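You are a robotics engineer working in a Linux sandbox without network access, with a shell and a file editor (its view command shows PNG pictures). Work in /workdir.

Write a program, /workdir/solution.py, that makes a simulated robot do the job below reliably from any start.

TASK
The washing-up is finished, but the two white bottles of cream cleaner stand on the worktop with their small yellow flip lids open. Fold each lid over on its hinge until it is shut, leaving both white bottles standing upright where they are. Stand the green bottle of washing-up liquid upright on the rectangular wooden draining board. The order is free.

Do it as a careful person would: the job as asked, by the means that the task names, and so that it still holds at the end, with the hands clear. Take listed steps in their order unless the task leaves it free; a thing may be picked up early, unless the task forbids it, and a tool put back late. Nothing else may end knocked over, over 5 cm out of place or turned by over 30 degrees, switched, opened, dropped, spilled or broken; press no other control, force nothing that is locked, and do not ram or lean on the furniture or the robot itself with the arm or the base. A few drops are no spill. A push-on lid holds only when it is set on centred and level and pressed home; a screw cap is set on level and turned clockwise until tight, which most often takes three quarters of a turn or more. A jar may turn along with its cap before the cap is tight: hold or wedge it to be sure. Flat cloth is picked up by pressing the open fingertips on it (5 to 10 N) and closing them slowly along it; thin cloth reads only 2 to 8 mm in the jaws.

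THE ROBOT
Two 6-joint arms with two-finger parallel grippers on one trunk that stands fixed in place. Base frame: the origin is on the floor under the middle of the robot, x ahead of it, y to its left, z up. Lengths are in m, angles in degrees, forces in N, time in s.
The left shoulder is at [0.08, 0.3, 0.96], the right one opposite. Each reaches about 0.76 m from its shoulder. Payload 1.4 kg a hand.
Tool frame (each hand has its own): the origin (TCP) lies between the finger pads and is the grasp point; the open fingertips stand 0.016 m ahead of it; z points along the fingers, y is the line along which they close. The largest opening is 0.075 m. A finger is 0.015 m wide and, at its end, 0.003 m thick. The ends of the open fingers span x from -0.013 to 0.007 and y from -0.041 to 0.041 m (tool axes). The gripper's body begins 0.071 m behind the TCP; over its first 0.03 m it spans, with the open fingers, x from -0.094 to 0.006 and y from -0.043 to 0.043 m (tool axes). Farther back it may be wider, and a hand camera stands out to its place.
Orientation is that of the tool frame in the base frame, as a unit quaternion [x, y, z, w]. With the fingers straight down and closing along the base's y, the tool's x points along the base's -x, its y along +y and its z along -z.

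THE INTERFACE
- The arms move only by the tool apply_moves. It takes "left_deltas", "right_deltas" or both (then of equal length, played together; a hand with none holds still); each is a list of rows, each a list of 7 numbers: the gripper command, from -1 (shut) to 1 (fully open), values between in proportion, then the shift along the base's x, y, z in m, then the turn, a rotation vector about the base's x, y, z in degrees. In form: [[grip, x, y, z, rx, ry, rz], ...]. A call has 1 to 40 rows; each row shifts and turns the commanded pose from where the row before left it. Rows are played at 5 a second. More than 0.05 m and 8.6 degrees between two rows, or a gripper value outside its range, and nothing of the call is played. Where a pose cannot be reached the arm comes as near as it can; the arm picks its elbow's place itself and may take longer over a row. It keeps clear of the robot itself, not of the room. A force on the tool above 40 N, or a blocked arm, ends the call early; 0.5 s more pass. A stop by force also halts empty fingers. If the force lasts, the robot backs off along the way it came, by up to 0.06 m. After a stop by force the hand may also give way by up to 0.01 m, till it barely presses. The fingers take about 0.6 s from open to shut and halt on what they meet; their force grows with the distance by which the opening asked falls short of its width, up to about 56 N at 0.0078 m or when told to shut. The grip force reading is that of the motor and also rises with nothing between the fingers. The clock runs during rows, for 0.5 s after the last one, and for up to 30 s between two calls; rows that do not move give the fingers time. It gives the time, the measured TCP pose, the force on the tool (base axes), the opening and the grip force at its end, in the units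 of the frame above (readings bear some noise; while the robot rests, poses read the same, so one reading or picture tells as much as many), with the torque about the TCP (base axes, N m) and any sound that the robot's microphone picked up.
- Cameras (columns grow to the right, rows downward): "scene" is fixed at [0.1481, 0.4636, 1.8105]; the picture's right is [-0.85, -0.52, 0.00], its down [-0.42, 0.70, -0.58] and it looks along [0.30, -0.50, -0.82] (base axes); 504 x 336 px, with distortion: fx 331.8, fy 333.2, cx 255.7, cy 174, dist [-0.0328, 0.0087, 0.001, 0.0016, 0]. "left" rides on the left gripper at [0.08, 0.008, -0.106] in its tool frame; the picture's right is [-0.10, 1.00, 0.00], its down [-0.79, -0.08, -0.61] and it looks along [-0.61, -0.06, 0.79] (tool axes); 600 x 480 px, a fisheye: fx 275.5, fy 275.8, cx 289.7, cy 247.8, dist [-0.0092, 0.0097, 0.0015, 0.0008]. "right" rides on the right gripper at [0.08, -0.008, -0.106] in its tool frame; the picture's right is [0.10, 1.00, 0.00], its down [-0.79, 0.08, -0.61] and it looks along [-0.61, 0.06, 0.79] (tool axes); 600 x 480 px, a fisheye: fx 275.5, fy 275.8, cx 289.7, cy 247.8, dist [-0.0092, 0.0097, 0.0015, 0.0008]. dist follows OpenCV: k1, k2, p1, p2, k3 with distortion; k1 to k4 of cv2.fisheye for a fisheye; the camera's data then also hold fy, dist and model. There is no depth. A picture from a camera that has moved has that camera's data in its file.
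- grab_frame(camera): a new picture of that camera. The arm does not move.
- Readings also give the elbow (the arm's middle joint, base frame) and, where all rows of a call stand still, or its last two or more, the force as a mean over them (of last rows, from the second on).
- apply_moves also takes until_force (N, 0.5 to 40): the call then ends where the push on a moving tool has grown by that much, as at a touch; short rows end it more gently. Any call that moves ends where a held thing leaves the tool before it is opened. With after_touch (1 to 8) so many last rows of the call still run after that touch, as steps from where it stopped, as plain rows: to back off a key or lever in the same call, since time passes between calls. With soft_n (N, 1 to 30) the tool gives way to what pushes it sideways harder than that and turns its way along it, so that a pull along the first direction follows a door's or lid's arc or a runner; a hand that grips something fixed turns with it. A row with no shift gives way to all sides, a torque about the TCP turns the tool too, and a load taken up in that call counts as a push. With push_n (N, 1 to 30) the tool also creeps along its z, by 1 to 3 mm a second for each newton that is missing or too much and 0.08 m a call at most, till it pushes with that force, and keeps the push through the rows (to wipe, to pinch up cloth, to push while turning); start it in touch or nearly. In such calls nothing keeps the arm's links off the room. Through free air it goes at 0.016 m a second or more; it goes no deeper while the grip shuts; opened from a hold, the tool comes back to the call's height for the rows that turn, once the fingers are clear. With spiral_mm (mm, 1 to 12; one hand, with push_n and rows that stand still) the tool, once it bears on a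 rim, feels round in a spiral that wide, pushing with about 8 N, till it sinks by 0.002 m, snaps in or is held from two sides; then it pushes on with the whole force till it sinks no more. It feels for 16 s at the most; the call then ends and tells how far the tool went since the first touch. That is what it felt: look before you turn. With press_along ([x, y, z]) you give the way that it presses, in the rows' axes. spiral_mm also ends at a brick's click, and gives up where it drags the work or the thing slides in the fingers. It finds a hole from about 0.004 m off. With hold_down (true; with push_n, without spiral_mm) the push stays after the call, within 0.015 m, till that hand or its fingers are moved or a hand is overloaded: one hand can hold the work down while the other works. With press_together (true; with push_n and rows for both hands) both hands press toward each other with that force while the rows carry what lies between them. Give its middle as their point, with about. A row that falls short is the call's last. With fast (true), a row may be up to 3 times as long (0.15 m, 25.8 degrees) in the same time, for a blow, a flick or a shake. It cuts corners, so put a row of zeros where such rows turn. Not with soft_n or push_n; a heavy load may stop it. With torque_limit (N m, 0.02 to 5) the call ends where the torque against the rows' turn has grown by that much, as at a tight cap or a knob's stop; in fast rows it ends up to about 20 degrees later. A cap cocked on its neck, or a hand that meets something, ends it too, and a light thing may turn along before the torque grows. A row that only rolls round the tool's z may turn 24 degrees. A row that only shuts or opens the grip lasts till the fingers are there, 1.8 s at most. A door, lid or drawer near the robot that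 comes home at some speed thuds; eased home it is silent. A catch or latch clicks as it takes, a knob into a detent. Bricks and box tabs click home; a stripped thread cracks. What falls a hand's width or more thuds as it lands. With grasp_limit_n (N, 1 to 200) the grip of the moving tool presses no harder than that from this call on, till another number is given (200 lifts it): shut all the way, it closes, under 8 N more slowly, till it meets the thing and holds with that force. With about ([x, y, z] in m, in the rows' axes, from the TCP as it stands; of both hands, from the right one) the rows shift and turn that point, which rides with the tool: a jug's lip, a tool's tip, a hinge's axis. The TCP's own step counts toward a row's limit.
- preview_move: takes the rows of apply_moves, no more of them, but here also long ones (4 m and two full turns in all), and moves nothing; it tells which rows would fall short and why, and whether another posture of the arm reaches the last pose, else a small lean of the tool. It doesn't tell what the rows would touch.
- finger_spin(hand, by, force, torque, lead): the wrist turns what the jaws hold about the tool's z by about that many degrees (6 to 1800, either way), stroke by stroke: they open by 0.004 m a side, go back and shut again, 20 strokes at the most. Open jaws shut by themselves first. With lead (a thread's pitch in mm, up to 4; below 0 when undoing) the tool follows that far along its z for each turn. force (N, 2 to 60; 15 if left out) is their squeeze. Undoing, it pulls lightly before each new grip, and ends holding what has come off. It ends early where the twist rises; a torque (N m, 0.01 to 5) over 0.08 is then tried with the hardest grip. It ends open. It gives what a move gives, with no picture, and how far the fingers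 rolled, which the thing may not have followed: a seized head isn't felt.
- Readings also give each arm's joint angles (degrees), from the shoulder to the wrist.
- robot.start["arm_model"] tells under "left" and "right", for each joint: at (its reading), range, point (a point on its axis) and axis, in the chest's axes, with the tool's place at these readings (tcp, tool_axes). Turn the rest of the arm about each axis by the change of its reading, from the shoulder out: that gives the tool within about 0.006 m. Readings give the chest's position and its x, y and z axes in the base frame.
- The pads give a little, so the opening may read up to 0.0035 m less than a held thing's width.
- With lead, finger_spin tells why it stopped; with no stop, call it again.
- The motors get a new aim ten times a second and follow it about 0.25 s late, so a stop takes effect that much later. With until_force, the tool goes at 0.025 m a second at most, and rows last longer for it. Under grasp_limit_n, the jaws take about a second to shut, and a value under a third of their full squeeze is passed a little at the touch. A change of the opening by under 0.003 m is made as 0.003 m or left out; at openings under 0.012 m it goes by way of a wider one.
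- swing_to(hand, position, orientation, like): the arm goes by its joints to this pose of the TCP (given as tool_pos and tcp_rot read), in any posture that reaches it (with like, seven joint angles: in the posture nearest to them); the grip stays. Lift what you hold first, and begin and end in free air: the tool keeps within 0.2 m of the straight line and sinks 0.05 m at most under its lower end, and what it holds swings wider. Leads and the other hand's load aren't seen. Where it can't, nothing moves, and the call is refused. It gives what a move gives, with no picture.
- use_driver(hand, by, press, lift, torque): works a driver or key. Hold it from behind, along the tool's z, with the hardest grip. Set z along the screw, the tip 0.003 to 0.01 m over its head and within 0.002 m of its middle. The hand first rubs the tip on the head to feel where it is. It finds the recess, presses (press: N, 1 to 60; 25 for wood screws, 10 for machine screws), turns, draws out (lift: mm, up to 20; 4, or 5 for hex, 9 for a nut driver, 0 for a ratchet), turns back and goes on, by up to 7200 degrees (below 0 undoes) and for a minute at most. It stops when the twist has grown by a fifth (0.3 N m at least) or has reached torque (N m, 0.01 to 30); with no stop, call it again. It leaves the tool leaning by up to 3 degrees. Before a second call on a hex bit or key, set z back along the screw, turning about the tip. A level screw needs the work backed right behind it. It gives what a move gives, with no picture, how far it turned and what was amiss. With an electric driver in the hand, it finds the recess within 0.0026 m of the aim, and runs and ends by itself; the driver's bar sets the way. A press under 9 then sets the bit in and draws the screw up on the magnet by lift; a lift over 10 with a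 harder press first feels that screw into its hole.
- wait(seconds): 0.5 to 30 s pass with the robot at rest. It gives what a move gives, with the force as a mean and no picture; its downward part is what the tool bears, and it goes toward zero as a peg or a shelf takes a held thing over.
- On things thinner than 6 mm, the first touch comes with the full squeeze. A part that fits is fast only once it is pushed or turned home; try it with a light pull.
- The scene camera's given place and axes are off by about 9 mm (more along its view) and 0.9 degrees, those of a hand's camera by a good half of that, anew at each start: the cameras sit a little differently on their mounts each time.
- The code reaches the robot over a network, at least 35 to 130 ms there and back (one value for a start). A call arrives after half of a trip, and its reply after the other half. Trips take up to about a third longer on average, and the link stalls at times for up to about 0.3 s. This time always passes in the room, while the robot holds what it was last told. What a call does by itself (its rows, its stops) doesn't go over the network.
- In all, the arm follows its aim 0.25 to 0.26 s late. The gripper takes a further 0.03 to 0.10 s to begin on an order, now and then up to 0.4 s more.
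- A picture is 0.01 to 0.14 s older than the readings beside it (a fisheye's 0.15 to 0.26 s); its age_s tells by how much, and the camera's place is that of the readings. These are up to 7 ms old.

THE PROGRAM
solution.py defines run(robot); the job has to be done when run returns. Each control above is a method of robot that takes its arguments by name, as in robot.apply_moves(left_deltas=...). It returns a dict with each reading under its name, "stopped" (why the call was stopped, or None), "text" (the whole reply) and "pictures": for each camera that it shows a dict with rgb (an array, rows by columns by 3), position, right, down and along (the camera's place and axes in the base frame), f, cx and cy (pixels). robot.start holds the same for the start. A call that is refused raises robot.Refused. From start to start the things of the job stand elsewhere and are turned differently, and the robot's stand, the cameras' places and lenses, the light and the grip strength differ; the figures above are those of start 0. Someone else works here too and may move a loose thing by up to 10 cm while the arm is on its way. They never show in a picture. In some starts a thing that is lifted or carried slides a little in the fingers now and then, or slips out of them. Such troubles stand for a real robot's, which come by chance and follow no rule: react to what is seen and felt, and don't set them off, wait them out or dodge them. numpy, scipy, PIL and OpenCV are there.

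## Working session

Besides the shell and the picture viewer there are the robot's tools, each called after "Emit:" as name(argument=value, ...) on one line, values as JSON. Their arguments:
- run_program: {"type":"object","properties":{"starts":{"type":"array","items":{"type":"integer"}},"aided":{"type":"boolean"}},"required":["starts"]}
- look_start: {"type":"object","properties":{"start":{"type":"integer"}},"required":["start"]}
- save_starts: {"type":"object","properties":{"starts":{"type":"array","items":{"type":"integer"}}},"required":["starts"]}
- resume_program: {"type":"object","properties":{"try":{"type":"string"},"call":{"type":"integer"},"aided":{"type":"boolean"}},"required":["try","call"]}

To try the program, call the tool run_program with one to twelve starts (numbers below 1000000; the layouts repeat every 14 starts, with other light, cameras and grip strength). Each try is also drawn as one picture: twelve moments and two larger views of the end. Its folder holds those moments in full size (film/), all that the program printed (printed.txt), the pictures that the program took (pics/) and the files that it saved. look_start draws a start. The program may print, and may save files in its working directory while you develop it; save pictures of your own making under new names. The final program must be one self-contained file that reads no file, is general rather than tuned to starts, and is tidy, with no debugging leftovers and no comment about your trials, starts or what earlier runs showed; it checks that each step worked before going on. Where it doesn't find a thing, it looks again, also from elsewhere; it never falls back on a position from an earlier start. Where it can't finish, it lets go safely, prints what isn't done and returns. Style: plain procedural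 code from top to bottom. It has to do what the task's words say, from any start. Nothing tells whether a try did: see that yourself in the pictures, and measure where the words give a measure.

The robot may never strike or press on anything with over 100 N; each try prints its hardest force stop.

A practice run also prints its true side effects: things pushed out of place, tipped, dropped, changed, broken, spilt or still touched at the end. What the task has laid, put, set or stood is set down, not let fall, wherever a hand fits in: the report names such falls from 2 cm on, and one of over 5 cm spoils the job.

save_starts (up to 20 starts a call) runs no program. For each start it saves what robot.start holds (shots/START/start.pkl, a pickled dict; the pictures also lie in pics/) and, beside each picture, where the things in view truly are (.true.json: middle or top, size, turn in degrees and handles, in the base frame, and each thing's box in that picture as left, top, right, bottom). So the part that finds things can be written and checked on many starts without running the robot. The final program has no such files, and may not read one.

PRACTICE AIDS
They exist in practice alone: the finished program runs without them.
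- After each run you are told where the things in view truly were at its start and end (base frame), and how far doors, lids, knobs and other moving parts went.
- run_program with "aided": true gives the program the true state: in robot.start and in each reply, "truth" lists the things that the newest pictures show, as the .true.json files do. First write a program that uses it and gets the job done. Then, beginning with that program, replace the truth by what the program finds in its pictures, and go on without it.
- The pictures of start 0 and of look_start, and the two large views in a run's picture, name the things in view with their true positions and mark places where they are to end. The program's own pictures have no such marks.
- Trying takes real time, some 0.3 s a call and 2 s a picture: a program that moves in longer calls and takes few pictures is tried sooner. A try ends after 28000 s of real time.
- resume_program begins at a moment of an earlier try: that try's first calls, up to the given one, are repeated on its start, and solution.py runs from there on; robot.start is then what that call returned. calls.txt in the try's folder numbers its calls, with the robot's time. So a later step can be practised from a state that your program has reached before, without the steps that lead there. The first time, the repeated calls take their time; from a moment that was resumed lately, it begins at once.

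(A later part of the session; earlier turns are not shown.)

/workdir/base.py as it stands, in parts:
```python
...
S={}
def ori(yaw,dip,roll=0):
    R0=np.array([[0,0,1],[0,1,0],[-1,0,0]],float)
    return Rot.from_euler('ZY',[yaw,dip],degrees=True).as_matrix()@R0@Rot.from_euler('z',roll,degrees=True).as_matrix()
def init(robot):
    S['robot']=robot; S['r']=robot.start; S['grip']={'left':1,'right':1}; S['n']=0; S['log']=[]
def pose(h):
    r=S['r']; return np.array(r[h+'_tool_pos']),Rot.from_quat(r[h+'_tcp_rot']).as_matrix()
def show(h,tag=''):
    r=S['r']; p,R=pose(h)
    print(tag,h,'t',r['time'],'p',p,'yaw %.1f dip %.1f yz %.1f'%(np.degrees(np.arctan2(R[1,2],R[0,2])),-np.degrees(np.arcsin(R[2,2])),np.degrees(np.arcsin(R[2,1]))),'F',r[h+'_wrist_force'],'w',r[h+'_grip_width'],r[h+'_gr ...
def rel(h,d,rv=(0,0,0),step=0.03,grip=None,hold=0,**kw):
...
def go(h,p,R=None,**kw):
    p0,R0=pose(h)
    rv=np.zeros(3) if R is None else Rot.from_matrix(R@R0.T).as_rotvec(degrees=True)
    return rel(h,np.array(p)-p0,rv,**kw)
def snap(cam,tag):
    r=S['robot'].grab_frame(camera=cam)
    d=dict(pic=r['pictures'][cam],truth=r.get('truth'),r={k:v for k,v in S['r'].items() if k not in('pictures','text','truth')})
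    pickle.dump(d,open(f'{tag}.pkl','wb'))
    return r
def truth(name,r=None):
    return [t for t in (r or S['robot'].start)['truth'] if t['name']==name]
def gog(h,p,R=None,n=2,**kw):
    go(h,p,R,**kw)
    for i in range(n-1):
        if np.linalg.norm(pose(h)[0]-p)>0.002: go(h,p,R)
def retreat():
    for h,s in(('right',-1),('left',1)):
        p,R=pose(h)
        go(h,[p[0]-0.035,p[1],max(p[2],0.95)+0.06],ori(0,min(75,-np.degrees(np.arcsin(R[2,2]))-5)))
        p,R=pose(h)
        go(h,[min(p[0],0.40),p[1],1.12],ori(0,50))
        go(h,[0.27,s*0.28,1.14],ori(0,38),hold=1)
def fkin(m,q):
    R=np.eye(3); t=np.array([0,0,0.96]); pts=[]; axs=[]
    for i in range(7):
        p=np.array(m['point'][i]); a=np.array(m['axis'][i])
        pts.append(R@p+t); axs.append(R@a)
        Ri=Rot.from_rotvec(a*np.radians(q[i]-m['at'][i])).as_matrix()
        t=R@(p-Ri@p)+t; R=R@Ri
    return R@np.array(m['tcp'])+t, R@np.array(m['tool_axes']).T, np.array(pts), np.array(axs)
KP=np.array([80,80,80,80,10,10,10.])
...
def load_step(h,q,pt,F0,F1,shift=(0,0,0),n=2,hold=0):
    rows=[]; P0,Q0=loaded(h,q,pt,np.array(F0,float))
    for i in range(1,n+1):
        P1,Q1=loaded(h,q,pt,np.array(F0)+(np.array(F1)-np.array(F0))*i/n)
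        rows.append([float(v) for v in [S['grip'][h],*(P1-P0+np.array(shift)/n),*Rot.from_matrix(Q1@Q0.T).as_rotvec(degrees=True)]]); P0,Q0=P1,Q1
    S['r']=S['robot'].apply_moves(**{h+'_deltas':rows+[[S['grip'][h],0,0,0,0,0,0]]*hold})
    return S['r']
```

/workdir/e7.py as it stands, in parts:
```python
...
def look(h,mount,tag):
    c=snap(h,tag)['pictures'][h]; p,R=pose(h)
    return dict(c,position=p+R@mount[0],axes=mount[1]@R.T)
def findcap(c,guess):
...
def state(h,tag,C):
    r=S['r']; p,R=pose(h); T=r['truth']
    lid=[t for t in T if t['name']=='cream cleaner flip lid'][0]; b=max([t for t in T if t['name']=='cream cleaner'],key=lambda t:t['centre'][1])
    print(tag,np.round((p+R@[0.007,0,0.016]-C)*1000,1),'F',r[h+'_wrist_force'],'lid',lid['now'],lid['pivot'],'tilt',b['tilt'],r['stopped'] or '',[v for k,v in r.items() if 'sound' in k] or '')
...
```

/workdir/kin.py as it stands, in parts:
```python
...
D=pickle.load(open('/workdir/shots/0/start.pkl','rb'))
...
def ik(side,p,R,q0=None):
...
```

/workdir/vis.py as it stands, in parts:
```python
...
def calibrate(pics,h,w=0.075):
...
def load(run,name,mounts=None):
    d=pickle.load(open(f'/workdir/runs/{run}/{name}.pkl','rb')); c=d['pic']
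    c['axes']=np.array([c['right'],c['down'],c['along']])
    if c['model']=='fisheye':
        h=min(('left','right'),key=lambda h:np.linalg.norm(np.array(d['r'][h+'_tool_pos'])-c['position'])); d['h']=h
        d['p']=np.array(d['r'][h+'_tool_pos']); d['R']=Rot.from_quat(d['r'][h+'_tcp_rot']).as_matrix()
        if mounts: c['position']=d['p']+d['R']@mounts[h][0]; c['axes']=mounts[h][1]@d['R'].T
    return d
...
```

```bash
cd /workdir && cat vis.py && cat e7.py && cat kin.py && cat mp.py
```

```text
import numpy as np, cv2, pickle
from scipy.spatial.transform import Rotation as Rot
from scipy.optimize import least_squares
from scipy.ndimage import map_coordinates
from scipy.spatial import ConvexHull
np.set_printoptions(precision=4,suppress=True,linewidth=170)
def project(cam,points):
    q=(np.atleast_2d(points)-cam['position'])@cam['axes'].T
    k=cam['dist']
    if cam['model']=='fisheye':
        r=np.hypot(q[:,0],q[:,1])+1e-12; th=np.arctan2(r,q[:,2]); t2=th*th
        s=th*(1+t2*(k[0]+t2*(k[1]+t2*(k[2]+t2*k[3]))))/r
        x,y=q[:,0]*s,q[:,1]*s
    else:
        a,b=q[:,0]/q[:,2],q[:,1]/q[:,2]; r2=a*a+b*b; s=1+r2*(k[0]+r2*(k[1]+r2*k[4]))
        x=a*s+2*k[2]*a*b+k[3]*(r2+2*a*a); y=b*s+k[2]*(r2+2*b*b)+2*k[3]*a*b
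    return np.c_[x*cam['f']+cam['cx'],y*cam['fy']+cam['cy']]
def sample(img,uv):
    return map_coordinates(img,[uv[...,1],uv[...,0]],order=1,mode='nearest')
FINGER=np.array([[-0.0395,0,-0.03],[-0.0057,0,0.0175],[0.0069,0,0.016],[0.0069,0.0024,0.016],[0.0084,0.0062,-0.0126],[0.0084,0.0177,-0.04]])
def nominal(h):
    s=1 if h=='left' else -1
    al=np.array([-0.6094,-0.0597*s,0.7906]); ri=np.array([-0.0975*s,0.9952,0]); al/=np.linalg.norm(al); ri-=al*(ri@al); ri/=np.linalg.norm(ri)
    return np.array([0.0795,0.008*s,-0.1064]),np.array([ri,np.cross(al,ri),al])
def calibrate(pics,h,w=0.075):
    pos,axes=nominal(h); P=[];T=[]
    for s in(1,-1):
        Q=FINGER*[1,s,1]+[0,s*w/2,0]
        for i,n in enumerate([14,3,2,10,12]):
            P.append(Q[i]+((np.arange(n)+0.5)/n)[:,None]*(Q[i+1]-Q[i])); T.append(np.tile(s*(Q[i+1]-Q[i]),(n,1)))
    P=np.vstack(P);T=np.vstack(T)
    def outline(x):
        c=dict(pics[0],position=pos+x[:3]@axes,axes=axes@Rot.from_rotvec(x[3:]).as_matrix().T)
        uv=project(c,P); t=project(c,P+0.01*T)-uv; t/=np.linalg.norm(t,axis=1)[:,None]
        return uv,np.c_[t[:,1],-t[:,0]],c
    g=cv2.GaussianBlur(np.mean([p['rgb'].max(2) for p in pics],0).astype(np.float32),(0,0),0.8)
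    soft=cv2.GaussianBlur(np.sqrt(g),(0,0),2)
    def contrast(x):
        uv,n,_=outline(x); return np.minimum(sample(soft,uv+5*n)-sample(soft,uv-5*n),3).mean()
    side=np.arange(-.018,.0181,.003)
    x=max((np.array([a,b,c,0,0,0]) for a in side for b in side for c in np.arange(-.042,.0421,.006)),key=contrast)
    for L in(10,6,3):
        uv,n,_=outline(x); t=np.arange(-L,L+.01,.1); pr=uv[:,None]+t[None,:,None]*n[:,None]
        r=sample(g,pr+n[:,None])-sample(g,pr-n[:,None]); e=uv+t[r.argmax(1)][:,None]*n; ok=r.max(1)>8
        x,f=solve(lambda x:((outline(x)[0]-e)*n).sum(1)[ok],x,0,[.02,.02,.03,.01,.01,.01],(L/2,L/4))
    c=outline(x)[2]
    return c['position'],c['axes'],x,(np.abs(f)<1).sum()/len(P)
def load(run,name,mounts=None):
    d=pickle.load(open(f'/workdir/runs/{run}/{name}.pkl','rb')); c=d['pic']
    c['axes']=np.array([c['right'],c['down'],c['along']])
    if c['model']=='fisheye':
        h=min(('left','right'),key=lambda h:np.linalg.norm(np.array(d['r'][h+'_tool_pos'])-c['position'])); d['h']=h
        d['p']=np.array(d['r'][h+'_tool_pos']); d['R']=Rot.from_quat(d['r'][h+'_tcp_rot']).as_matrix()
        if mounts: c['position']=d['p']+d['R']@mounts[h][0]; c['axes']=mounts[h][1]@d['R'].T
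    return d
def greenness(rgb):
    r,g,b=np.moveaxis(cv2.GaussianBlur(rgb.astype(np.float32),(0,0),0.8),2,0)
    return (g-np.maximum(r,b))/(g+12)
def yellowness(rgb):
    r,g,b=np.moveaxis(cv2.GaussianBlur(rgb.astype(np.float32),(0,0),0.8),2,0)
    return (np.minimum(r,g)-b)/(np.maximum(r,g)+12)
def contour(rgb,mask,step=2):
    soft=cv2.GaussianBlur(mask.astype(np.float32),(0,0),1.5)
    cs=cv2.findContours(mask.astype(np.uint8),cv2.RETR_EXTERNAL,cv2.CHAIN_APPROX_NONE)[0]
    uv=np.vstack([c[::step,0] for c in cs]).astype(float)
    n=np.c_[sample(soft,uv-[1,0])-sample(soft,uv+[1,0]),sample(soft,uv-[0,1])-sample(soft,uv+[0,1])]
    n/=np.linalg.norm(n,axis=1)[:,None]+1e-9
    t=np.arange(-3,4.01,.5); pr=uv[:,None]+t[None,:,None]*n[:,None]
    col=np.stack([sample(rgb[...,i].astype(np.float32),pr) for i in range(3)],-1)
    d=col[:,-1]-col[:,0]; s=((col-col[:,:1])*d[:,None]).sum(2)/((d*d).sum(1)[:,None]+1e-6)
    off=4-np.trapezoid(np.clip(s,0,1),t,axis=1)
    ok=(uv>4).all(1)&(uv[:,0]<mask.shape[1]-5)&(uv[:,1]<mask.shape[0]-5)
    return (uv+off[:,None]*n)[ok]
def outside(cam,parts,pts):
    d=np.full(len(pts),1e9)
    for P in parts:
        eq=ConvexHull(project(cam,P)).equations
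        d=np.minimum(d,(pts@eq[:,:2].T+eq[:,2]).max(1))
    return d
ANG=np.linspace(0,2*np.pi,40,endpoint=False)
def ring(a,b,z,x=0): return np.c_[x+a*np.cos(ANG),b*np.sin(ANG),np.full(len(ANG),z)]
def draw(im,cam,parts,col=(0,0,255),k=1):
    m=np.zeros(im.shape[:2],np.uint8)
    for P in parts: cv2.fillConvexPoly(m,cv2.convexHull(np.round(((project(cam,P)+.5)*k-.5)*16).astype(np.int32)),255,8,4)
    cv2.drawContours(im,cv2.findContours(m,cv2.RETR_EXTERNAL,cv2.CHAIN_APPROX_NONE)[0],-1,col,1)
def solve(misfit,x,prior,sigma,widths=(8,4,2,1,1)):
    x=np.array(x,float); sigma=np.array(sigma,float)
    for width in widths:
        for _ in range(2):
            r=misfit(x)
            J=np.array([(misfit(x+d)-r)*100 for d in np.diag(sigma)/100]).T
            w=1/(1+(r/width)**2)**2/width**2
            x+=sigma*np.linalg.solve(J.T@(w[:,None]*J)+np.eye(len(x)),(prior-x)/sigma-J.T@(w*r))
    return x,misfit(x)
def capm(x):
    R=Rot.from_euler('y',-x[3],degrees=True).as_matrix(); piv=np.array([-0.02,0,0.002])
    lid=np.vstack([ring(.0191,.0191,-.0018,.0194),ring(.0191,.0191,.0076,.0194)])@R.T+piv
    return [np.vstack([ring(.0191,.0191,-.0139),ring(.0191,.0191,-.0006)])+x[:3],lid+x[:3]]
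def look(h,mount,tag):
    c=snap(h,tag)['pictures'][h]; p,R=pose(h)
    return dict(c,position=p+R@mount[0],axes=mount[1]@R.T)
def findcap(c,guess):
    m=(yellowness(c['rgb'])>0.33).astype(np.uint8); x=np.r_[guess,120.]
    t=np.zeros(m.shape,np.uint8)
    for P in capm(x): cv2.fillConvexPoly(t,cv2.convexHull(project(c,P).astype(np.int32)),1)
    t=t*2.0-cv2.dilate(t,np.ones((11,11)))
    sc=cv2.matchTemplate(cv2.copyMakeBorder(m.astype(np.float32),80,80,80,80,0),t.astype(np.float32),cv2.TM_CCORR)
    j,i=np.unravel_index(np.argmax(sc),sc.shape)
    x[:3]+=((i-80)*c['axes'][0]+(j-80)*c['axes'][1])/275*np.linalg.norm(guess-c['position'])
    pts=contour(c['rgb'],m,1); pts=pts[np.abs(outside(c,capm(x),pts))<12]
    x,r=solve(lambda x:outside(c,capm(x),pts),x,x.copy(),[.03,.03,.03,4])
    print('cap',x,np.mean(np.abs(r)<1.5))
    return x[:3]
def state(h,tag,C):
    r=S['r']; p,R=pose(h); T=r['truth']
    lid=[t for t in T if t['name']=='cream cleaner flip lid'][0]; b=max([t for t in T if t['name']=='cream cleaner'],key=lambda t:t['centre'][1])
    print(tag,np.round((p+R@[0.007,0,0.016]-C)*1000,1),'F',r[h+'_wrist_force'],'lid',lid['now'],lid['pivot'],'tilt',b['tilt'],r['stopped'] or '',[v for k,v in r.items() if 'sound' in k] or '')
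def run(robot):
    init(robot)
    W=max([np.array(t['centre']) for t in truth('cream cleaner')],key=lambda c:c[1]); C=np.r_[W[:2],1.105]
    retreat(); h='left'
    mount=calibrate([snap(h,'home')['pictures'][h]],h)
    R=ori(-10,25)
    go(h,C+[-0.10,0.01,0.045],R,hold=1); C=findcap(look(h,mount,'a'),C)
    tip=R@[0.007,0,0.016]
    gog(h,C+[-0.075,0,0.02]-tip,R,hold=1); C=findcap(look(h,mount,'b'),C)
    rel(h,[0,0,0],grip=-0.95,hold=3)
    C=C+[0,0,0.006]
    go(h,C+[-.06,0,.02]-tip,R); go(h,C+[-.02,0,.022]-tip,R,step=0.005); gog(h,C+[0.003,0,.018]-tip,R,step=0.005); state(h,'fold',C)
    go(h,C+[0.006,0,.010]-tip,R,step=0.004,hold=2); state(h,'down',C)
    q=np.array(S['r'][h+'_joint angles']); pt=np.array([0.007,0,0.016]); F=0; aim=C+[0.006,0,0]
    for F in (4,7,10,13,16,20,25):
        p,Q=pose(h); e=(aim-p-Q@pt)*[1,1,0]*0.7
        t0=S['r']['time']; r=rel(h,e,hold=7,push_n=F,press_along=[0,0,-1],hold_down=True); state(h,'press %d'%F,C)
        print('     t',round(r['time']-t0,1),'dq',np.round(r[h+'_joint angles']-q,1),'e',np.round(e*1000,1),r.get(h+'_mean force'),[(k,r[k]) for k in r if k not in S.setdefault('keys',set(r))])
        if F==4: print(r['text'][-300:])
        if r['stopped'] or [t for t in r['truth'] if t['name']=='cream cleaner flip lid'][0]['now']<1.5: break
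        if np.linalg.norm(e)>0.009: break
    snap(h,'pressed')
    rel(h,[0,0,0],hold=3); state(h,'still',C)
    for i in range(3):
        rel(h,[0,0,0.02]); state(h,'up',C)
    snap(h,'up')
    rel(h,[-0.08,0,0],grip=1,hold=2); state(h,'back',C); snap(h,'end')
import numpy as np, pickle
from scipy.spatial.transform import Rotation as Rot
from scipy.optimize import least_squares
D=pickle.load(open('/workdir/shots/0/start.pkl','rb'))
CH=np.array([0,0,0.96])
def fk(side,q,model=None):
    m=(model or D['arm_model'])[side]
    R=np.eye(3); t=np.zeros(3); pts=[]
    for i in range(7):
        p=np.array(m['point'][i]); a=np.array(m['axis'][i])
        pts.append(R@p+t+CH)
        if not a.any(): continue
        Ri=Rot.from_rotvec(a/np.linalg.norm(a)*np.radians(q[i]-m['at'][i])).as_matrix()
        t=R@(p-Ri@p)+t; R=R@Ri
    return R@np.array(m['tcp'])+t+CH, R@np.array(m['tool_axes']).T, pts
def ori(yaw,dip,roll=0):
    # tool z points at azimuth yaw, dip degrees below level
    R0=np.array([[0,0,1],[0,1,0],[-1,0,0]],float)
    return Rot.from_euler('ZY',[yaw,dip],degrees=True).as_matrix()@R0@Rot.from_euler('z',roll,degrees=True).as_matrix()
def ik(side,p,R,q0=None):
    m=D['arm_model'][side]; idx=[0,1,3,4,5,6]
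    lo=np.array([m['range'][i][0] for i in idx]); hi=np.array([m['range'][i][1] for i in idx])
    def full(x):
        q=np.zeros(7); q[idx]=x; return q
    def f(x):
        P,Q,_=fk(side,full(x))
        return np.r_[P-p,0.2*Rot.from_matrix(Q@R.T).as_rotvec()]
    r=least_squares(f,np.array([0,0,110,20,90,0.]) if q0 is None else np.array(q0)[idx],bounds=(lo,hi))
    return full(r.x),np.linalg.norm(r.fun)
if __name__=='__main__':
    np.set_printoptions(precision=3,suppress=True,linewidth=150)
    for dip in (0,15,25,35,45,60,75,90):
        for z in (1.0,1.1,1.2,1.3):
            ok=[x for x in np.arange(0.1,0.9,0.02) if ik('right',np.array([x,-0.3,z]),ori(0,dip))[1]<5e-4]
            print(dip,z,(round(min(ok),2),round(max(ok),2)) if ok else None,end='   ')
        print()
import sys,cv2,numpy as np,pickle
# mp.py out cols scale pkl...   (upright views from pickles)
out,cols,sc=sys.argv[1],int(sys.argv[2]),float(sys.argv[3])
ims=[]
for f in sys.argv[4:]:
    im=pickle.load(open(f+'.pkl','rb'))['pic']['rgb'][:,:,::-1]
    if im.shape[:2]==(480,600): im=im[::-1,::-1].copy()
    im=cv2.resize(im,(int(600*sc),int(480*sc)),interpolation=cv2.INTER_AREA if sc<1 else cv2.INTER_CUBIC)
    cv2.putText(im,'/'.join(f.split('/')[-2:])[4:],(3,14),0,0.5,(0,0,255),1)
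    ims.append(im)
while len(ims)%cols: ims.append(ims[0]*0)
cv2.imwrite(out,np.vstack([np.hstack(ims[i:i+cols]) for i in range(0,len(ims),cols)]))
```

```bash
cd /workdir && cat t3.py && python3 -c "
from kin import *
np.set_printoptions(precision=4,suppress=True,linewidth=170)
for s in ('left','right'):
    m=D['arm_model'][s]
    for k in m: print(s,k,m[k])
"; ls runs; tail -30 runs/008*/printed.txt
```

```text
from kin import *
from base import fkin,KP
np.set_printoptions(precision=2,suppress=True,linewidth=170)
m=D['arm_model']['left']; pt=np.array([0.007,0,0.016])
for T in ([0.56,0.17,1.115],[0.54,-0.05,1.115]):
    T=np.array(T); az=np.degrees(np.arctan2(T[1]-0.3,T[0]-0.06)); print(T,round(az))
    for dy in (-30,-40,-50,-60):
        for dip in (5,10,20,30,40):
            R=ori(az+dy,dip,0); q,e=ik('left',T-R@pt,R)
            if e>3e-4: continue
            P,Q,pts,axs=fkin(m,q); lev=np.sum(axs*np.cross(T-pts,[0,0,1]),1)
            c=np.sum(lev**2/KP)
            print('  dyaw',dy,'dip',dip,'lev',lev[[1,3,4,5,6]],'mm/N %.1f'%(c*1000),'q',np.round(q))
left at [0.32, 7.74, 0.0, 118.2, 53.76, 90.38, -0.24]
left range [[-148.0, 173.0], [-88.0, 118.0], [0.0, 0.0], [2.0, 175.0], [-88.0, 88.0], [2.0, 178.0], [-118.0, 118.0]]
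left point [[0.06, 0.3, -0.0409], [0.08, 0.2999, 0.0], [0.08, 0.2999, 0.0], [0.1155, 0.2997, 0.2616], [0.3491, 0.2983, 0.1664], [0.389, 0.2981, 0.0926], [0.3497, 0.2986, 0.0571]]
left axis [[0.0, 0.0, -1.0], [0.0056, 1.0, 0.0], [0.0, 0.0, 0.0], [0.0056, 1.0, 0.0], [0.0056, 1.0, 0.0], [1.0, -0.0056, 0.0053], [-0.0053, -0.0066, 1.0]]
left slides [False, False, False, False, False, False, False]
left tcp [0.3064, 0.2999, -0.0741]
left tool_axes [[-0.9999, 0.0098, -0.0052], [0.0097, 0.9999, 0.0067], [0.0053, 0.0066, -1.0]]
right at [0.28, 7.89, 0.0, 118.21, 53.28, 90.31, -0.31]
right range [[-148.0, 173.0], [-88.0, 118.0], [0.0, 0.0], [2.0, 175.0], [-88.0, 88.0], [2.0, 178.0], [-118.0, 118.0]]
right point [[0.06, -0.3, -0.0409], [0.08, -0.2999, 0.0], [0.08, -0.2999, 0.0], [0.1163, -0.2997, 0.2615], [0.3496, -0.2986, 0.1656], [0.3898, -0.2984, 0.092], [0.3507, -0.2988, 0.0563]]
right axis [[0.0, 0.0, 1.0], [-0.0048, 1.0, 0.0], [0.0, 0.0, 0.0], [-0.0048, 1.0, 0.0], [-0.0048, 1.0, 0.0], [-0.9999, -0.0048, -0.0108], [0.0108, -0.0054, -0.9999]]
right slides [False, False, False, False, False, False, False]
right tcp [0.3082, -0.3, -0.0752]
right tool_axes [[-0.9999, -0.0102, -0.0108], [-0.0102, 0.9999, -0.0056], [0.0108, -0.0054, -0.9999]]
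002_start0
003_start2
003_start5
004_start1
004_start10
004_start11
004_start12
004_start13
004_start3
004_start4
004_start6
004_start7
004_start8
005_start1
006_start1
007_start1
008_start1
cap [  0.5564   0.1729   1.076  110.7423] 0.7431693989071039
cap [  0.5605   0.1747   1.0763 112.3157] 0.7489361702127659
fold [ 3.6 -0.6 18.8] F [-7.2, 1.9, -5.2] lid 15.7 [0.53, 0.17, 1.107] tilt 0  
down [ 8.  -0.9 15.4] F [0.5, -0.1, 1.9] lid 10.1 [0.53, 0.17, 1.107] tilt 0  
press 4 [17.  -2.9 12.1] F [3.5, -1.1, 5.2] lid 5.0 [0.53, 0.17, 1.107] tilt 0  
     t 2.1 dq [ 0.  -0.2  0.   4.  -7.2  0.   0. ] e [-1.4  0.7 -0. ] [4.83, -2.1, 4.97] []
ight_grasp_force: 0.0
right_joint angles: [10.6, -38.9, 0.0, 103.0, 64.0, 98.0, 6.6]
right_elbow: [-0.083, -0.327, 1.1661]
left joints allow a turn about the tool's z of: [120.0, -110.0]
chest position: [-0.0001, -0.0002, 0.9599]
chest axes: [[1.0, 0.0, 0.0001], [0.0, 1.0, 0.0], [-0.0001, 0.0, 1.0]]
press 7 [13.3 -2.2 10.5] F [4.7, -1.1, 6.4] lid 4.9 [0.53, 0.17, 1.107] tilt 0  
     t 2.2 dq [  0.   -2.6   0.    9.7 -13.6   0.    0. ] e [-7.7  2.  -0. ] [4.15, -1.62, 5.9] []
press 10 [14.1 -2.4  9.2] F [2.2, -1.0, 6.8] lid 4.7 [0.53, 0.17, 1.107] tilt 0  
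     t 2.1 dq [  0.   -4.    0.   15.  -21.3   0.    0. ] e [-5.1  1.6 -0. ] [3.09, -1.45, 7.02] []
press 13 [16.2 -3.5 15.2] F [-2.2, 0.8, 0.0] lid 5.3 [0.53, 0.17, 1.107] tilt 0 stopped in row 8 (left hand): the arm was blocked (hand on something outside); the commanded pose is now the measured one 
     t 2.7 dq [  0.   -5.3   0.   21.  -32.2   0.    0.2] e [-5.7  1.7 -0. ] [2.06, -0.93, 8.22] [('stops so far', 1), ('stopped in row 8 (left hand)', 'the arm was blocked (hand on something outside); the commanded pose is now the measured one')]
still [15.1 -3.2 11.9] F [-1.5, 0.5, -1.0] lid 5.3 [0.53, 0.17, 1.107] tilt 0  
up [14.3 -2.7 20.1] F [0.3, -0.3, -3.0] lid 5.3 [0.53, 0.17, 1.107] tilt 0  
up [15.5 -2.4 41.9] F [-0.8, 0.5, -2.4] lid 5.3 [0.53, 0.17, 1.107] tilt 0  
up [15.3 -2.3 63.1] F [-3.0, 0.7, -3.1] lid 5.3 [0.53, 0.17, 1.107] tilt 0  
back [-61.4  -2.9  72.3] F [3.3, 0.1, 1.6] lid 5.3 [0.53, 0.17, 1.107] tilt 0  
```

```bash
cd /workdir && cat > t4.py <<'E'
from kin import *
from base import fkin,KP
np.set_printoptions(precision=2,suppress=True,linewidth=170)
pt=np.array([0.007,0,0.016]); KP=np.array([80,80,80,80,7,7,7.])
for h,T in (('left',[0.56,0.17,1.115]),('left',[0.56,0.35,1.115]),('left',[0.56,0.02,1.115]),('left',[0.54,-0.18,1.115]),('right',[0.54,-0.18,1.115]),('right',[0.54,0.15,1.115])):
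    m=D['arm_model'][h]; s=1 if h=='left' else -1
    T=np.array(T); az=np.degrees(np.arctan2(T[1]-0.3*s,T[0]-0.06)); print(h,T,round(az)); out=[]
    for yaw in range(-110,111,10):
        for dip in (5,15,25,35,45,55):
          for roll in (-60,-30,0,30,60):
            R=ori(yaw,dip,roll); q,e=ik(h,T-R@pt,R)
            if e>3e-4: continue
            P,Q,pts,axs=fkin(m,q); J=np.cross(axs,T-pts); C=J.T@(J/KP[:,None])
            out.append((C[2,2],yaw,dip,roll,J[[1,3,4,5,6],2],C[:,2]*1000,q))
    out.sort(key=lambda t:t[0])
    for o in out[:4]+[o for o in out if o[3]==0][:4]: print('  yaw',o[1],'dip',o[2],'roll',o[3],'lev',o[4],'mm/N',o[5],'q',np.round(o[6]))
E
time python3 t4.py
```

```text
left [0.56 0.17 1.11] -15
  yaw -70 dip 5 roll -60 lev [-0.46 -0.32 -0.07 -0.06  0.04] mm/N [-1.67 -0.38  5.5 ] q [-6. 32.  0. 72.  6. 14. 40.]
  yaw 40 dip 5 roll 60 lev [-0.46 -0.32 -0.07  0.06 -0.04] mm/N [-1.19  1.09  5.53] q [ 36.  32.   0.  73.   5. 165. -41.]
  yaw -70 dip 5 roll -30 lev [-0.46 -0.34 -0.09 -0.06  0.03] mm/N [-1.03 -0.47  5.89] q [-6. 28.  0. 75.  7. 15. 11.]
  yaw 40 dip 5 roll 30 lev [-0.46 -0.34 -0.09  0.06 -0.03] mm/N [-0.58  0.86  5.95] q [ 35.  27.   0.  76.   5. 164. -12.]
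  yaw 50 dip 5 roll 0 lev [-0.47 -0.32 -0.07  0.12 -0.  ] mm/N [-0.82  1.75  6.73] q [ 35.  34.   0.  58.  41. 173.  42.]
  yaw -70 dip 5 roll 0 lev [-0.47 -0.37 -0.12 -0.05 -0.  ] mm/N [-0.19 -0.52  6.8 ] q [ -5.  22.   0.  82.   5.  16. -18.]
  yaw -70 dip 25 roll 0 lev [-0.48 -0.29 -0.09 -0.11 -0.  ] mm/N [ 0.35 -2.02  6.84] q [ -1.  45.   0.  22.  78.  31. -50.]
  yaw 40 dip 5 roll 0 lev [-0.47 -0.37 -0.12  0.05 -0.  ] mm/N [0.16 0.48 6.9 ] q [ 34.  21.   0.  83.   3. 163.  17.]
left [0.56 0.35 1.11] 6
  yaw -50 dip 5 roll -60 lev [-0.45 -0.32 -0.07 -0.07  0.04] mm/N [-1.48 -0.96  5.31] q [-27.  29.   0.  76.   6.  14.  39.]
  yaw 60 dip 5 roll 60 lev [-0.45 -0.32 -0.07  0.06 -0.04] mm/N [-1.47  0.62  5.35] q [ 16.  28.   0.  78.   3. 165. -41.]
  yaw -50 dip 5 roll -30 lev [-0.45 -0.34 -0.09 -0.06  0.03] mm/N [-0.83 -0.84  5.67] q [-27.  25.   0.  78.   7.  14.  10.]
  yaw 60 dip 5 roll 30 lev [-0.45 -0.34 -0.09  0.06 -0.03] mm/N [-0.82  0.6   5.75] q [ 15.  24.   0.  81.   4. 164. -12.]
  yaw -50 dip 5 roll 0 lev [-0.45 -0.37 -0.11 -0.06 -0.  ] mm/N [-0.03 -0.59  6.54] q [-26.  19.   0.  85.   5.  15. -19.]
  yaw -20 dip 45 roll 0 lev [-0.48 -0.31 -0.13 -0.04 -0.  ] mm/N [ 3.23 -0.3   6.59] q [-11.  40.   0.  19.  80.  69. -23.]
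  yaw 70 dip 5 roll 0 lev [-0.45 -0.32 -0.07  0.12 -0.  ] mm/N [-1.33  1.4   6.63] q [ 15.  30.   0.  63.  41. 173.  44.]
  yaw -40 dip 35 roll 0 lev [-0.47 -0.31 -0.11 -0.08 -0.  ] mm/N [ 2.27 -1.15  6.66] q [-17.  37.   0.  31.  75.  46. -42.]
left [0.56 0.02 1.11] -29
  yaw 30 dip 5 roll 60 lev [-0.52 -0.3  -0.06  0.07 -0.04] mm/N [-1.44  1.84  6.11] q [ 48.  57.   0.  28.  28. 167. -38.]
  yaw -90 dip 5 roll -30 lev [-0.52 -0.31 -0.08 -0.07  0.03] mm/N [-1.95 -0.02  6.38] q [11. 53.  0. 30. 31. 12.  6.]
  yaw 30 dip 5 roll 30 lev [-0.52 -0.32 -0.08  0.07 -0.03] mm/N [-0.84  1.47  6.46] q [ 47.  49.   0.  39.  24. 167.  -9.]
  yaw -80 dip 5 roll -60 lev [-0.52 -0.35 -0.09 -0.04  0.04] mm/N [-1.34 -0.03  6.71] q [11. 42.  0. 57.  5. 21. 47.]
  yaw -90 dip 5 roll 0 lev [-0.53 -0.35 -0.1  -0.07 -0.  ] mm/N [-1.08 -0.38  7.21] q [ 12.  42.   0.  49.  22.  13. -23.]
  yaw 30 dip 5 roll 0 lev [-0.53 -0.36 -0.11  0.06 -0.  ] mm/N [-0.13  0.93  7.33] q [ 47.  40.   0.  54.  17. 166.  20.]
  yaw -80 dip 5 roll 0 lev [-0.53 -0.39 -0.14 -0.04 -0.  ] mm/N [ 0.07 -0.45  8.43] q [ 13.  31.   0.  70.   2.  23. -12.]
  yaw -80 dip 15 roll 0 lev [-0.53 -0.37 -0.13 -0.08 -0.  ] mm/N [-0.05 -1.29  8.54] q [ 14.  40.   0.  44.  40.  28. -30.]
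left [ 0.54 -0.18  1.11] -45
  yaw 10 dip 5 roll -60 lev [-0.64 -0.43 -0.18  0.03  0.04] mm/N [ 0.27  0.53 12.54] q [ 58.  55.   0.  34.  13. 157.  72.]
  yaw -100 dip 5 roll 60 lev [-0.64 -0.43 -0.18 -0.03 -0.04] mm/N [-0.53 -0.27 12.54] q [ 32.  55.   0.  34.  13.  23. -72.]
  yaw -20 dip 5 roll 60 lev [-0.64 -0.44 -0.19  0.02 -0.04] mm/N [ 0.22  0.42 13.04] q [ 57.  51.   0.  45.   1. 127. -56.]
  yaw -70 dip 5 roll -60 lev [-0.64 -0.44 -0.19 -0.02  0.04] mm/N [-0.42 -0.22 13.04] q [33. 51.  0. 45.  1. 53. 56.]
  yaw -10 dip 5 roll 0 lev [-0.65 -0.44 -0.2   0.02 -0.  ] mm/N [ 0.61 -0.37 13.23] q [ 56.  51.   0.  37.   9. 136.   5.]
  yaw -80 dip 5 roll 0 lev [-0.65 -0.44 -0.2  -0.02 -0.  ] mm/N [ 0.37 -0.61 13.23] q [34. 51.  0. 37.  9. 44. -5.]
  yaw -20 dip 5 roll 0 lev [-0.65 -0.47 -0.22  0.01 -0.  ] mm/N [ 0.88 -0.81 15.13] q [ 53.  43.   0.  52.   1. 123.   3.]
  yaw -70 dip 5 roll 0 lev [-0.65 -0.47 -0.22 -0.01 -0.  ] mm/N [ 0.81 -0.88 15.13] q [37. 43.  0. 52.  1. 57. -3.]
right [ 0.54 -0.18  1.11] 14
  yaw 70 dip 5 roll 60 lev [-0.44 -0.32 -0.06 -0.07  0.04] mm/N [-1.76  0.41  5.21] q [-8. 28.  0. 78.  7. 13. 38.]
  yaw -40 dip 5 roll -60 lev [-0.44 -0.32 -0.07  0.06 -0.04] mm/N [-1.15 -1.07  5.25] q [ 36.  26.   0.  81.   3. 165. -41.]
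  yaw 70 dip 5 roll 30 lev [-0.44 -0.34 -0.08 -0.07  0.03] mm/N [-1.11  0.52  5.55] q [-7. 24.  0. 80.  8. 14.  9.]
  yaw -40 dip 5 roll -30 lev [-0.44 -0.34 -0.09  0.06 -0.03] mm/N [-0.54 -0.84  5.66] q [ 35.  22.   0.  83.   4. 164. -12.]
  yaw 70 dip 5 roll 0 lev [-0.44 -0.36 -0.11 -0.06 -0.  ] mm/N [-0.27  0.57  6.4 ] q [ -6.  18.   0.  87.   6.  15. -20.]
  yaw -50 dip 5 roll 0 lev [-0.44 -0.32 -0.07  0.12 -0.  ] mm/N [-0.74 -1.77  6.57] q [ 35.  28.   0.  66.  40. 173.  44.]
  yaw 60 dip 35 roll 0 lev [-0.46 -0.32 -0.11 -0.08 -0.  ] mm/N [1.77 1.86 6.59] q [  2.  33.   0.  37.  73.  46. -42.]
  yaw -40 dip 5 roll 0 lev [-0.44 -0.37 -0.12  0.05 -0.  ] mm/N [ 0.2  -0.46  6.59] q [ 34.  16.   0.  90.   2. 163.  17.]
right [0.54 0.15 1.11] 43
  yaw 80 dip 5 roll 60 lev [-0.62 -0.39 -0.15 -0.02  0.04] mm/N [-0.9  -0.04 10.26] q [28. 57.  0. 32.  9. 39. 54.]
  yaw 90 dip 5 roll 0 lev [-0.62 -0.39 -0.16 -0.03 -0.  ] mm/N [-0.25  0.29 10.49] q [30. 60.  0. 19. 21. 30. -9.]
  yaw 10 dip 5 roll -60 lev [-0.62 -0.41 -0.16  0.02 -0.04] mm/N [ 0.04 -0.68 10.99] q [ 57.  51.   0.  43.   3. 137. -55.]
  yaw -10 dip 5 roll 30 lev [-0.62 -0.41 -0.17  0.03  0.03] mm/N [ 0.39 -0.2  11.07] q [ 57.  54.   0.  33.  16. 156.  41.]
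  yaw 90 dip 5 roll 0 lev [-0.62 -0.39 -0.16 -0.03 -0.  ] mm/N [-0.25  0.29 10.49] q [30. 60.  0. 19. 21. 30. -9.]
  yaw 0 dip 5 roll 0 lev [-0.62 -0.41 -0.17  0.02 -0.  ] mm/N [ 0.45  0.05 11.27] q [ 56.  52.   0.  36.  11. 146.   7.]
  yaw 80 dip 5 roll 0 lev [-0.62 -0.44 -0.19 -0.02 -0.  ] mm/N [ 0.46  0.65 12.54] q [32. 44.  0. 49.  4. 42. -6.]
  yaw 10 dip 5 roll 0 lev [-0.63 -0.45 -0.2   0.01 -0.  ] mm/N [ 0.78  0.59 13.25] q [ 54.  42.   0.  55.   1. 134.   5.]
real	1m35.347s
user	1m33.734s
sys	0m0.089s
```

```bash
cd /workdir && python3 - <<'E'
src=open('e7.py').read()
head=src[:src.index('def run(robot):')]
open('e8.py','w').write(head+'''
def run(robot):
    init(robot)
    W=max([np.array(t['centre']) for t in truth('cream cleaner')],key=lambda c:c[1]); C=np.r_[W[:2],1.105]
    retreat(); h='left'
    mount=calibrate([snap(h,'home')['pictures'][h]],h)
    az=np.degrees(np.arctan2(C[1]-0.3,C[0]-0.06))
    R=ori(az-53,8); z=R[:,2]
    go(h,[0.36,C[1]+0.10,1.17],ori(az-30,15))
    go(h,C-0.10*z+[-0.03,0,0.03],R,hold=1); C=findcap(look(h,mount,'a'),C); show(h)
    pt=np.array([0.007,0,0.016]); tip=R@pt
    gog(h,C-0.05*z+[-0.05,0,0.02]-tip,R,hold=1); C=findcap(look(h,mount,'b'),C)
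    rel(h,[0,0,0],grip=-0.95,hold=3)
    go(h,C+[-.065,0,.022]-tip,R,hold=1); snap(h,'c'); go(h,C+[-.02,0,.026]-tip,R,step=0.005); gog(h,C+[0.006,0,.022]-tip,R,step=0.005); state(h,'fold',C)
    snap(h,'fold')
    go(h,C+[0.008,0,.012]-tip,R,step=0.004,hold=2); state(h,'down',C)
    q=np.array(S['r'][h+'_joint angles']); F=0; aim=C+[0.008,0,0]
    for F1 in (3,5,7,9,11,13,15,17,19,22,25):
        p,Q=pose(h); e=(aim-p-Q@pt)*[1,1,0]*0.7
        r=load_step(h,q,pt,[0,0,-F],[0,0,-F1],e,n=2,hold=2); F=F1; state(h,'press %d'%F,C)
        print('     dq',np.round(r[h+'_joint angles']-q,1),'e',np.round(e*1000,1),r.get(h+'_mean force'),r[h+'_ft_torque'])
        if F in (7,11): snap(h,'p%d'%F)
        if r['stopped'] or [t for t in r['truth'] if t['name']=='cream cleaner flip lid'][0]['now']<1.5: break
        if np.linalg.norm(e)>0.009: break
    print(r['text'][-400:])
    snap(h,'pressed')
    if not r['stopped']: load_step(h,q,pt,[0,0,-F],[0,0,0],n=5,hold=1)
    rel(h,[0,0,0],hold=3); state(h,'still',C)
    for i in range(2):
        rel(h,[0,0,0.02]); state(h,'up',C)
    snap(h,'up')
    rel(h,-0.08*z,grip=1,hold=2); state(h,'back',C); snap(h,'end')
''')
E
cat base.py vis.py e8.py > solution.py
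```

```text
(no output)
```

Emit:
run_program(starts=[1], aided=true)

```text
start 1: the program ran to its end; ended at 41 s after 38 calls; force stops 0; side effects: none; picture: runs/009_start1/film.png
truly, at the start (base frame, m): cream cleaner flip lid middle [0.517, 0.17, 1.122], turned to 120.0 degrees (shut 0.0, open 150.0); second cream cleaner flip lid middle [0.497, -0.03, 1.122], turned to 120.0 degrees (shut 0.0, open 150.0); washing-up liquid middle [0.498, -0.241, 1.012], turned 124.0 degrees; draining board middle [0.75, -0.09, 0.91], turned -90.0 degrees; cream cleaner middle [0.55, 0.17, 1.003], turned 90.0 degrees; end top drawer middle [0.61, -0.277, 0.735], slid to 0.0 (shut 0.0, open 0.4); cream cleaner middle [0.53, -0.03, 1.003], turned 90.0 degrees; sink cupboard right door middle [0.423, 0.198, 0.481], turned to 0.0 degrees (shut 0.0, open 100.0)
truly, at the end (base frame, m): cream cleaner flip lid middle [0.55, 0.17, 1.112], turned to 5.2 degrees (shut 0.0, open 150.0); second cream cleaner flip lid middle [0.497, -0.03, 1.122], turned to 120.0 degrees (shut 0.0, open 150.0); washing-up liquid middle [0.498, -0.241, 1.012], turned 124.0 degrees; draining board middle [0.75, -0.09, 0.91], turned -90.0 degrees; cream cleaner middle [0.55, 0.17, 1.003], turned 90.0 degrees; fork middle [0.774, 0.175, 0.992], turned 68.0 degrees; wooden spatula middle [0.702, 0.017, 1.056], turned 164.0 degrees; cream cleaner middle [0.53, -0.03, 1.003], turned 90.0 degrees; soup spoon middle [0.809, 0.207, 0.992], turned 11.0 degrees; fork middle [0.809, 0.164, 0.977], turned 153.0 degrees; wooden spoon middle [0.755, 0.041, 1.06], turned 63.0 degrees; enamel jug middle [0.706, -0.01, 1.02], turned -148.0 degrees; magnetic card middle [0.457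, -0.598, 1.13], turned -180.0 degrees; cutlery drainer middle [0.81, 0.165, 0.97], turned -90.0 degrees; fork middle [0.846, 0.178, 0.992], turned -68.0 degrees; pastry brush middle [0.751, -0.023, 1.05], turned -67.0 degrees
truly, parts that move: cream cleaner flip lid turns from 0 (shut) to 150 (open) degrees: 120 at the start, 4.1 to 120 on the way, 5.2 at the end; second cream cleaner flip lid turns from 0 (shut) to 150 (open) degrees: 120 at the start, 120 to 120 on the way, 120 at the end; end top drawer slides from 0 (shut) to 400 (open) mm: 0 at the start, 0 to 0 on the way, 0 at the end; sink cupboard right door turns from 0 (shut) to 100 (open) degrees: 0 at the start, 0 to 0 on the way, 0 at the end
, 0.7, 4.7] lid 4.9 [0.53, 0.17, 1.107] tilt 0  
     dq [ 0.   0.   0.   0.8 -2.1  0.   0.6] e [-1.5 -0.2 -0. ] [1.9, 0.62, 5.07] [-0.03, -0.06, 0.08]
press 5 [10.3 -0.2 16. ] F [2.1, 0.6, 7.3] lid 4.8 [0.53, 0.17, 1.107] tilt 0  
     dq [ 0.1 -0.4  0.   1.5 -2.3  0.1  0.5] e [-2.9 -0.1 -0. ] [2.98, 0.12, 7.16] [-0.05, -0.03, 0.06]
press 7 [ 8.5 -0.3 15.6] F [0.5, -0.3, 7.6] lid 4.7 [0.53, 0.17, 1.107] tilt 0  
     dq [ 0.1 -0.6  0.   1.8 -2.  -0.2  0.1] e [-1.6  0.1 -0. ] [0.37, -0.41, 7.34] [-0.05, -0.09, 0.13]
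press 9 [ 6.3 -0.1 14.8] F [0.5, 0.3, 9.5] lid 4.7 [0.53, 0.17, 1.107] tilt 0  
     dq [ 0.1 -1.   0.   2.3 -1.8 -0.1  0.2] e [-0.3  0.2 -0. ] [-0.23, -0.77, 9.4] [-0.13, -0.17, 0.06]
press 11 [ 6.2 -0.4 14.5] F [-1.9, -0.3, 11.2] lid 4.6 [0.53, 0.17, 1.107] tilt 0  
     dq [ 0.1 -0.9  0.   2.  -1.3 -0.1  0.3] e [ 1.2  0.1 -0. ] [-2.18, -0.28, 10.99] [-0.06, -0.2, 0.11]
press 13 [ 7.   0.  13.8] F [-2.6, -0.4, 12.4] lid 4.4 [0.53, 0.17, 1.107] tilt 0  
     dq [ 0.1 -0.4  0.   1.3 -0.5 -0.1  0.4] e [ 1.3  0.3 -0. ] [-3.29, -0.47, 12.19] [-0.11, -0.11, 0.13]
press 15 [ 8.7 -0.1 13.6] F [-1.3, -0.2, 15.0] lid 4.3 [0.53, 0.17, 1.107] tilt 0  
     dq [ 0.1 -0.1  0.   1.  -0.6 -0.1  0.5] e [ 0.7 -0.  -0. ] [-2.17, -0.45, 14.41] [-0.08, -0.25, 0.09]
press 17 [ 8.7 -0.4 13. ] F [-0.2, 0.8, 17.4] lid 4.1 [0.53, 0.17, 1.107] tilt 0  
     dq [ 0.1 -0.2  0.   1.3 -1.1  0.   0.6] e [-0.5  0.1 -0. ] [-0.04, 0.36, 17.82] [-0.11, -0.19, 0.15]
press 19 [ 8.9 -2.2 20.3] F [-1.8, -0.1, -0.5] lid 5.3 [0.53, 0.17, 1.107] tilt 0 stopped in row 4 (left hand): the arm was blocked (hand on something outside); the commanded pose is now the measured one 
     dq [ 0.1 -0.4  0.   1.6 -3.8 -1.3  0.6] e [-0.5  0.3 -0. ] [-1.35, -0.55, 17.68] [-0.01, -0.18, -0.09]
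les: [10.7, -39.2, 0.0, 103.4, 64.0, 98.4, 6.7]
right_elbow: [-0.084, -0.3271, 1.165]
left joints allow a turn about the tool's z of: [90.0, -140.0]
chest position: [-0.0001, -0.0002, 0.9599]
chest axes: [[1.0, -0.0001, 0.0], [0.0001, 1.0, 0.0], [0.0, 0.0, 1.0]]
stops so far: 1
stopped in row 4 (left hand): the arm was blocked (hand on something outside); the commanded pose is now the measured one
still [ 8.1 -1.6 17.2] F [-1.9, -0.6, -0.7] lid 5.2 [0.53, 0.17, 1.107] tilt 0  
up [ 6.5 -2.  31.1] F [0.5, 0.9, -1.9] lid 5.2 [0.53, 0.17, 1.107] tilt 0  
up [ 6.3 -1.2 54.8] F [-4.7, -0.6, -2.5] lid 5.2 [0.53, 0.17, 1.107] tilt 0  
back [-23.2  71.8  66. ] F [-3.1, -2.8, -2.7] lid 5.2 [0.53, 0.17, 1.107] tilt 0
```

```bash
cd /workdir && ls runs/009_start1 && head -c 1500 runs/009_start1/printed.txt && tail -15 runs/009_start1/calls.txt | cut -c1-220 && python3 - <<'E'
import pickle,cv2,numpy as np
ims=[]
for n in ['b','c','fold','p11','up','end']:
    im=pickle.load(open(f'runs/009_start1/{n}.pkl','rb'))['pic']['rgb'][::-1,::-1,::-1]
    im=im[130:370,150:450]; ims.append(cv2.resize(im,None,fx=2,fy=2,interpolation=cv2.INTER_CUBIC))
cv2.imwrite('tmp/m.png',np.vstack([np.hstack(ims[:3]),np.hstack(ims[3:])]))
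E
```

```text
a.pkl
b.pkl
c.pkl
calls.txt
end.pkl
film
film.png
fold.pkl
home.pkl
p11.pkl
p7.pkl
pics
pressed.pkl
printed.txt
solution.py
up.pkl
cap [  0.5558   0.1614   1.0934 112.0645] 0.8018867924528302
 left t 12.6 p [0.4845 0.2649 1.1509] yaw -67.5 dip 8.0 yz 1.2 F [2.9, 4.1, 1.8] w 0.0749 0.0 q [-17.0, 16.5, 0.0, 72.1, 57.3, 9.7, -56.7] None 
cap [  0.5568   0.168    1.085  112.292 ] 0.7672727272727272
fold [ 6.1  0.3 21.8] F [-7.8, -1.5, -2.5] lid 15.0 [0.53, 0.17, 1.107] tilt 0  
down [10.1  0.2 18.3] F [0.5, 2.0, 1.5] lid 5.3 [0.53, 0.17, 1.107] tilt 0  
press 3 [12.1  0.2 16.6] F [0.0, 0.7, 4.7] lid 4.9 [0.53, 0.17, 1.107] tilt 0  
     dq [ 0.   0.   0.   0.8 -2.1  0.   0.6] e [-1.5 -0.2 -0. ] [1.9, 0.62, 5.07] [-0.03, -0.06, 0.08]
press 5 [10.3 -0.2 16. ] F [2.1, 0.6, 7.3] lid 4.8 [0.53, 0.17, 1.107] tilt 0  
     dq [ 0.1 -0.4  0.   1.5 -2.3  0.1  0.5] e [-2.9 -0.1 -0. ] [2.98, 0.12, 7.16] [-0.05, -0.03, 0.06]
press 7 [ 8.5 -0.3 15.6] F [0.5, -0.3, 7.6] lid 4.7 [0.53, 0.17, 1.107] tilt 0  
     dq [ 0.1 -0.6  0.   1.8 -2.  -0.2  0.1] e [-1.6  0.1 -0. ] [0.37, -0.41, 7.34] [-0.05, -0.09, 0.13]
press 9 [ 6.3 -0.1 14.8] F [0.5, 0.3, 9.5] lid 4.7 [0.53, 0.17, 1.107] tilt 0  
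     dq [ 0.1 -1.   0.   2.3 -1.8 -0.1  0.2] e [-0.3  0.2 -0. ] [-0.23, -0.77, 9.4] [-0.13, -0.17, 0.06]
press 11 [ 6.2 -0.4 14.5] F [-1.9, -0.3, 11.2] lid 4.6 [0.53, 0.17, 1.107] tilt 0  
     dq [ 0.1 -0.9  0.   2.  -1.3 -0.1  0.3] e [ 1.2  0.1 -0. ] [-2.18, -0.28, 10.99] [-0.06, -0.2, 0.11]
press 13 [ 7.   0.  13.8] F [-2.6, -0.4, 12.4] lid 4.4 [0.53, 0.17, 1.107] tilt 0  
     dq [ 0.1 -0.4  0.   1.3 -0.5 -0.1  0.4] e [ 1.3  0.3 -0. ]24 27.8 s grab_frame
25 29.2 s apply_moves
26 30.6 s apply_moves
27 30.6 s grab_frame
28 32.0 s apply_moves
29 33.3 s apply_moves
30 34.7 s apply_moves
31 36.5 s apply_moves
32 36.6 s grab_frame
33 37.9 s apply_moves
34 38.7 s apply_moves
35 39.4 s apply_moves
36 39.5 s grab_frame
37 41.0 s apply_moves
38 41.1 s grab_frame
```

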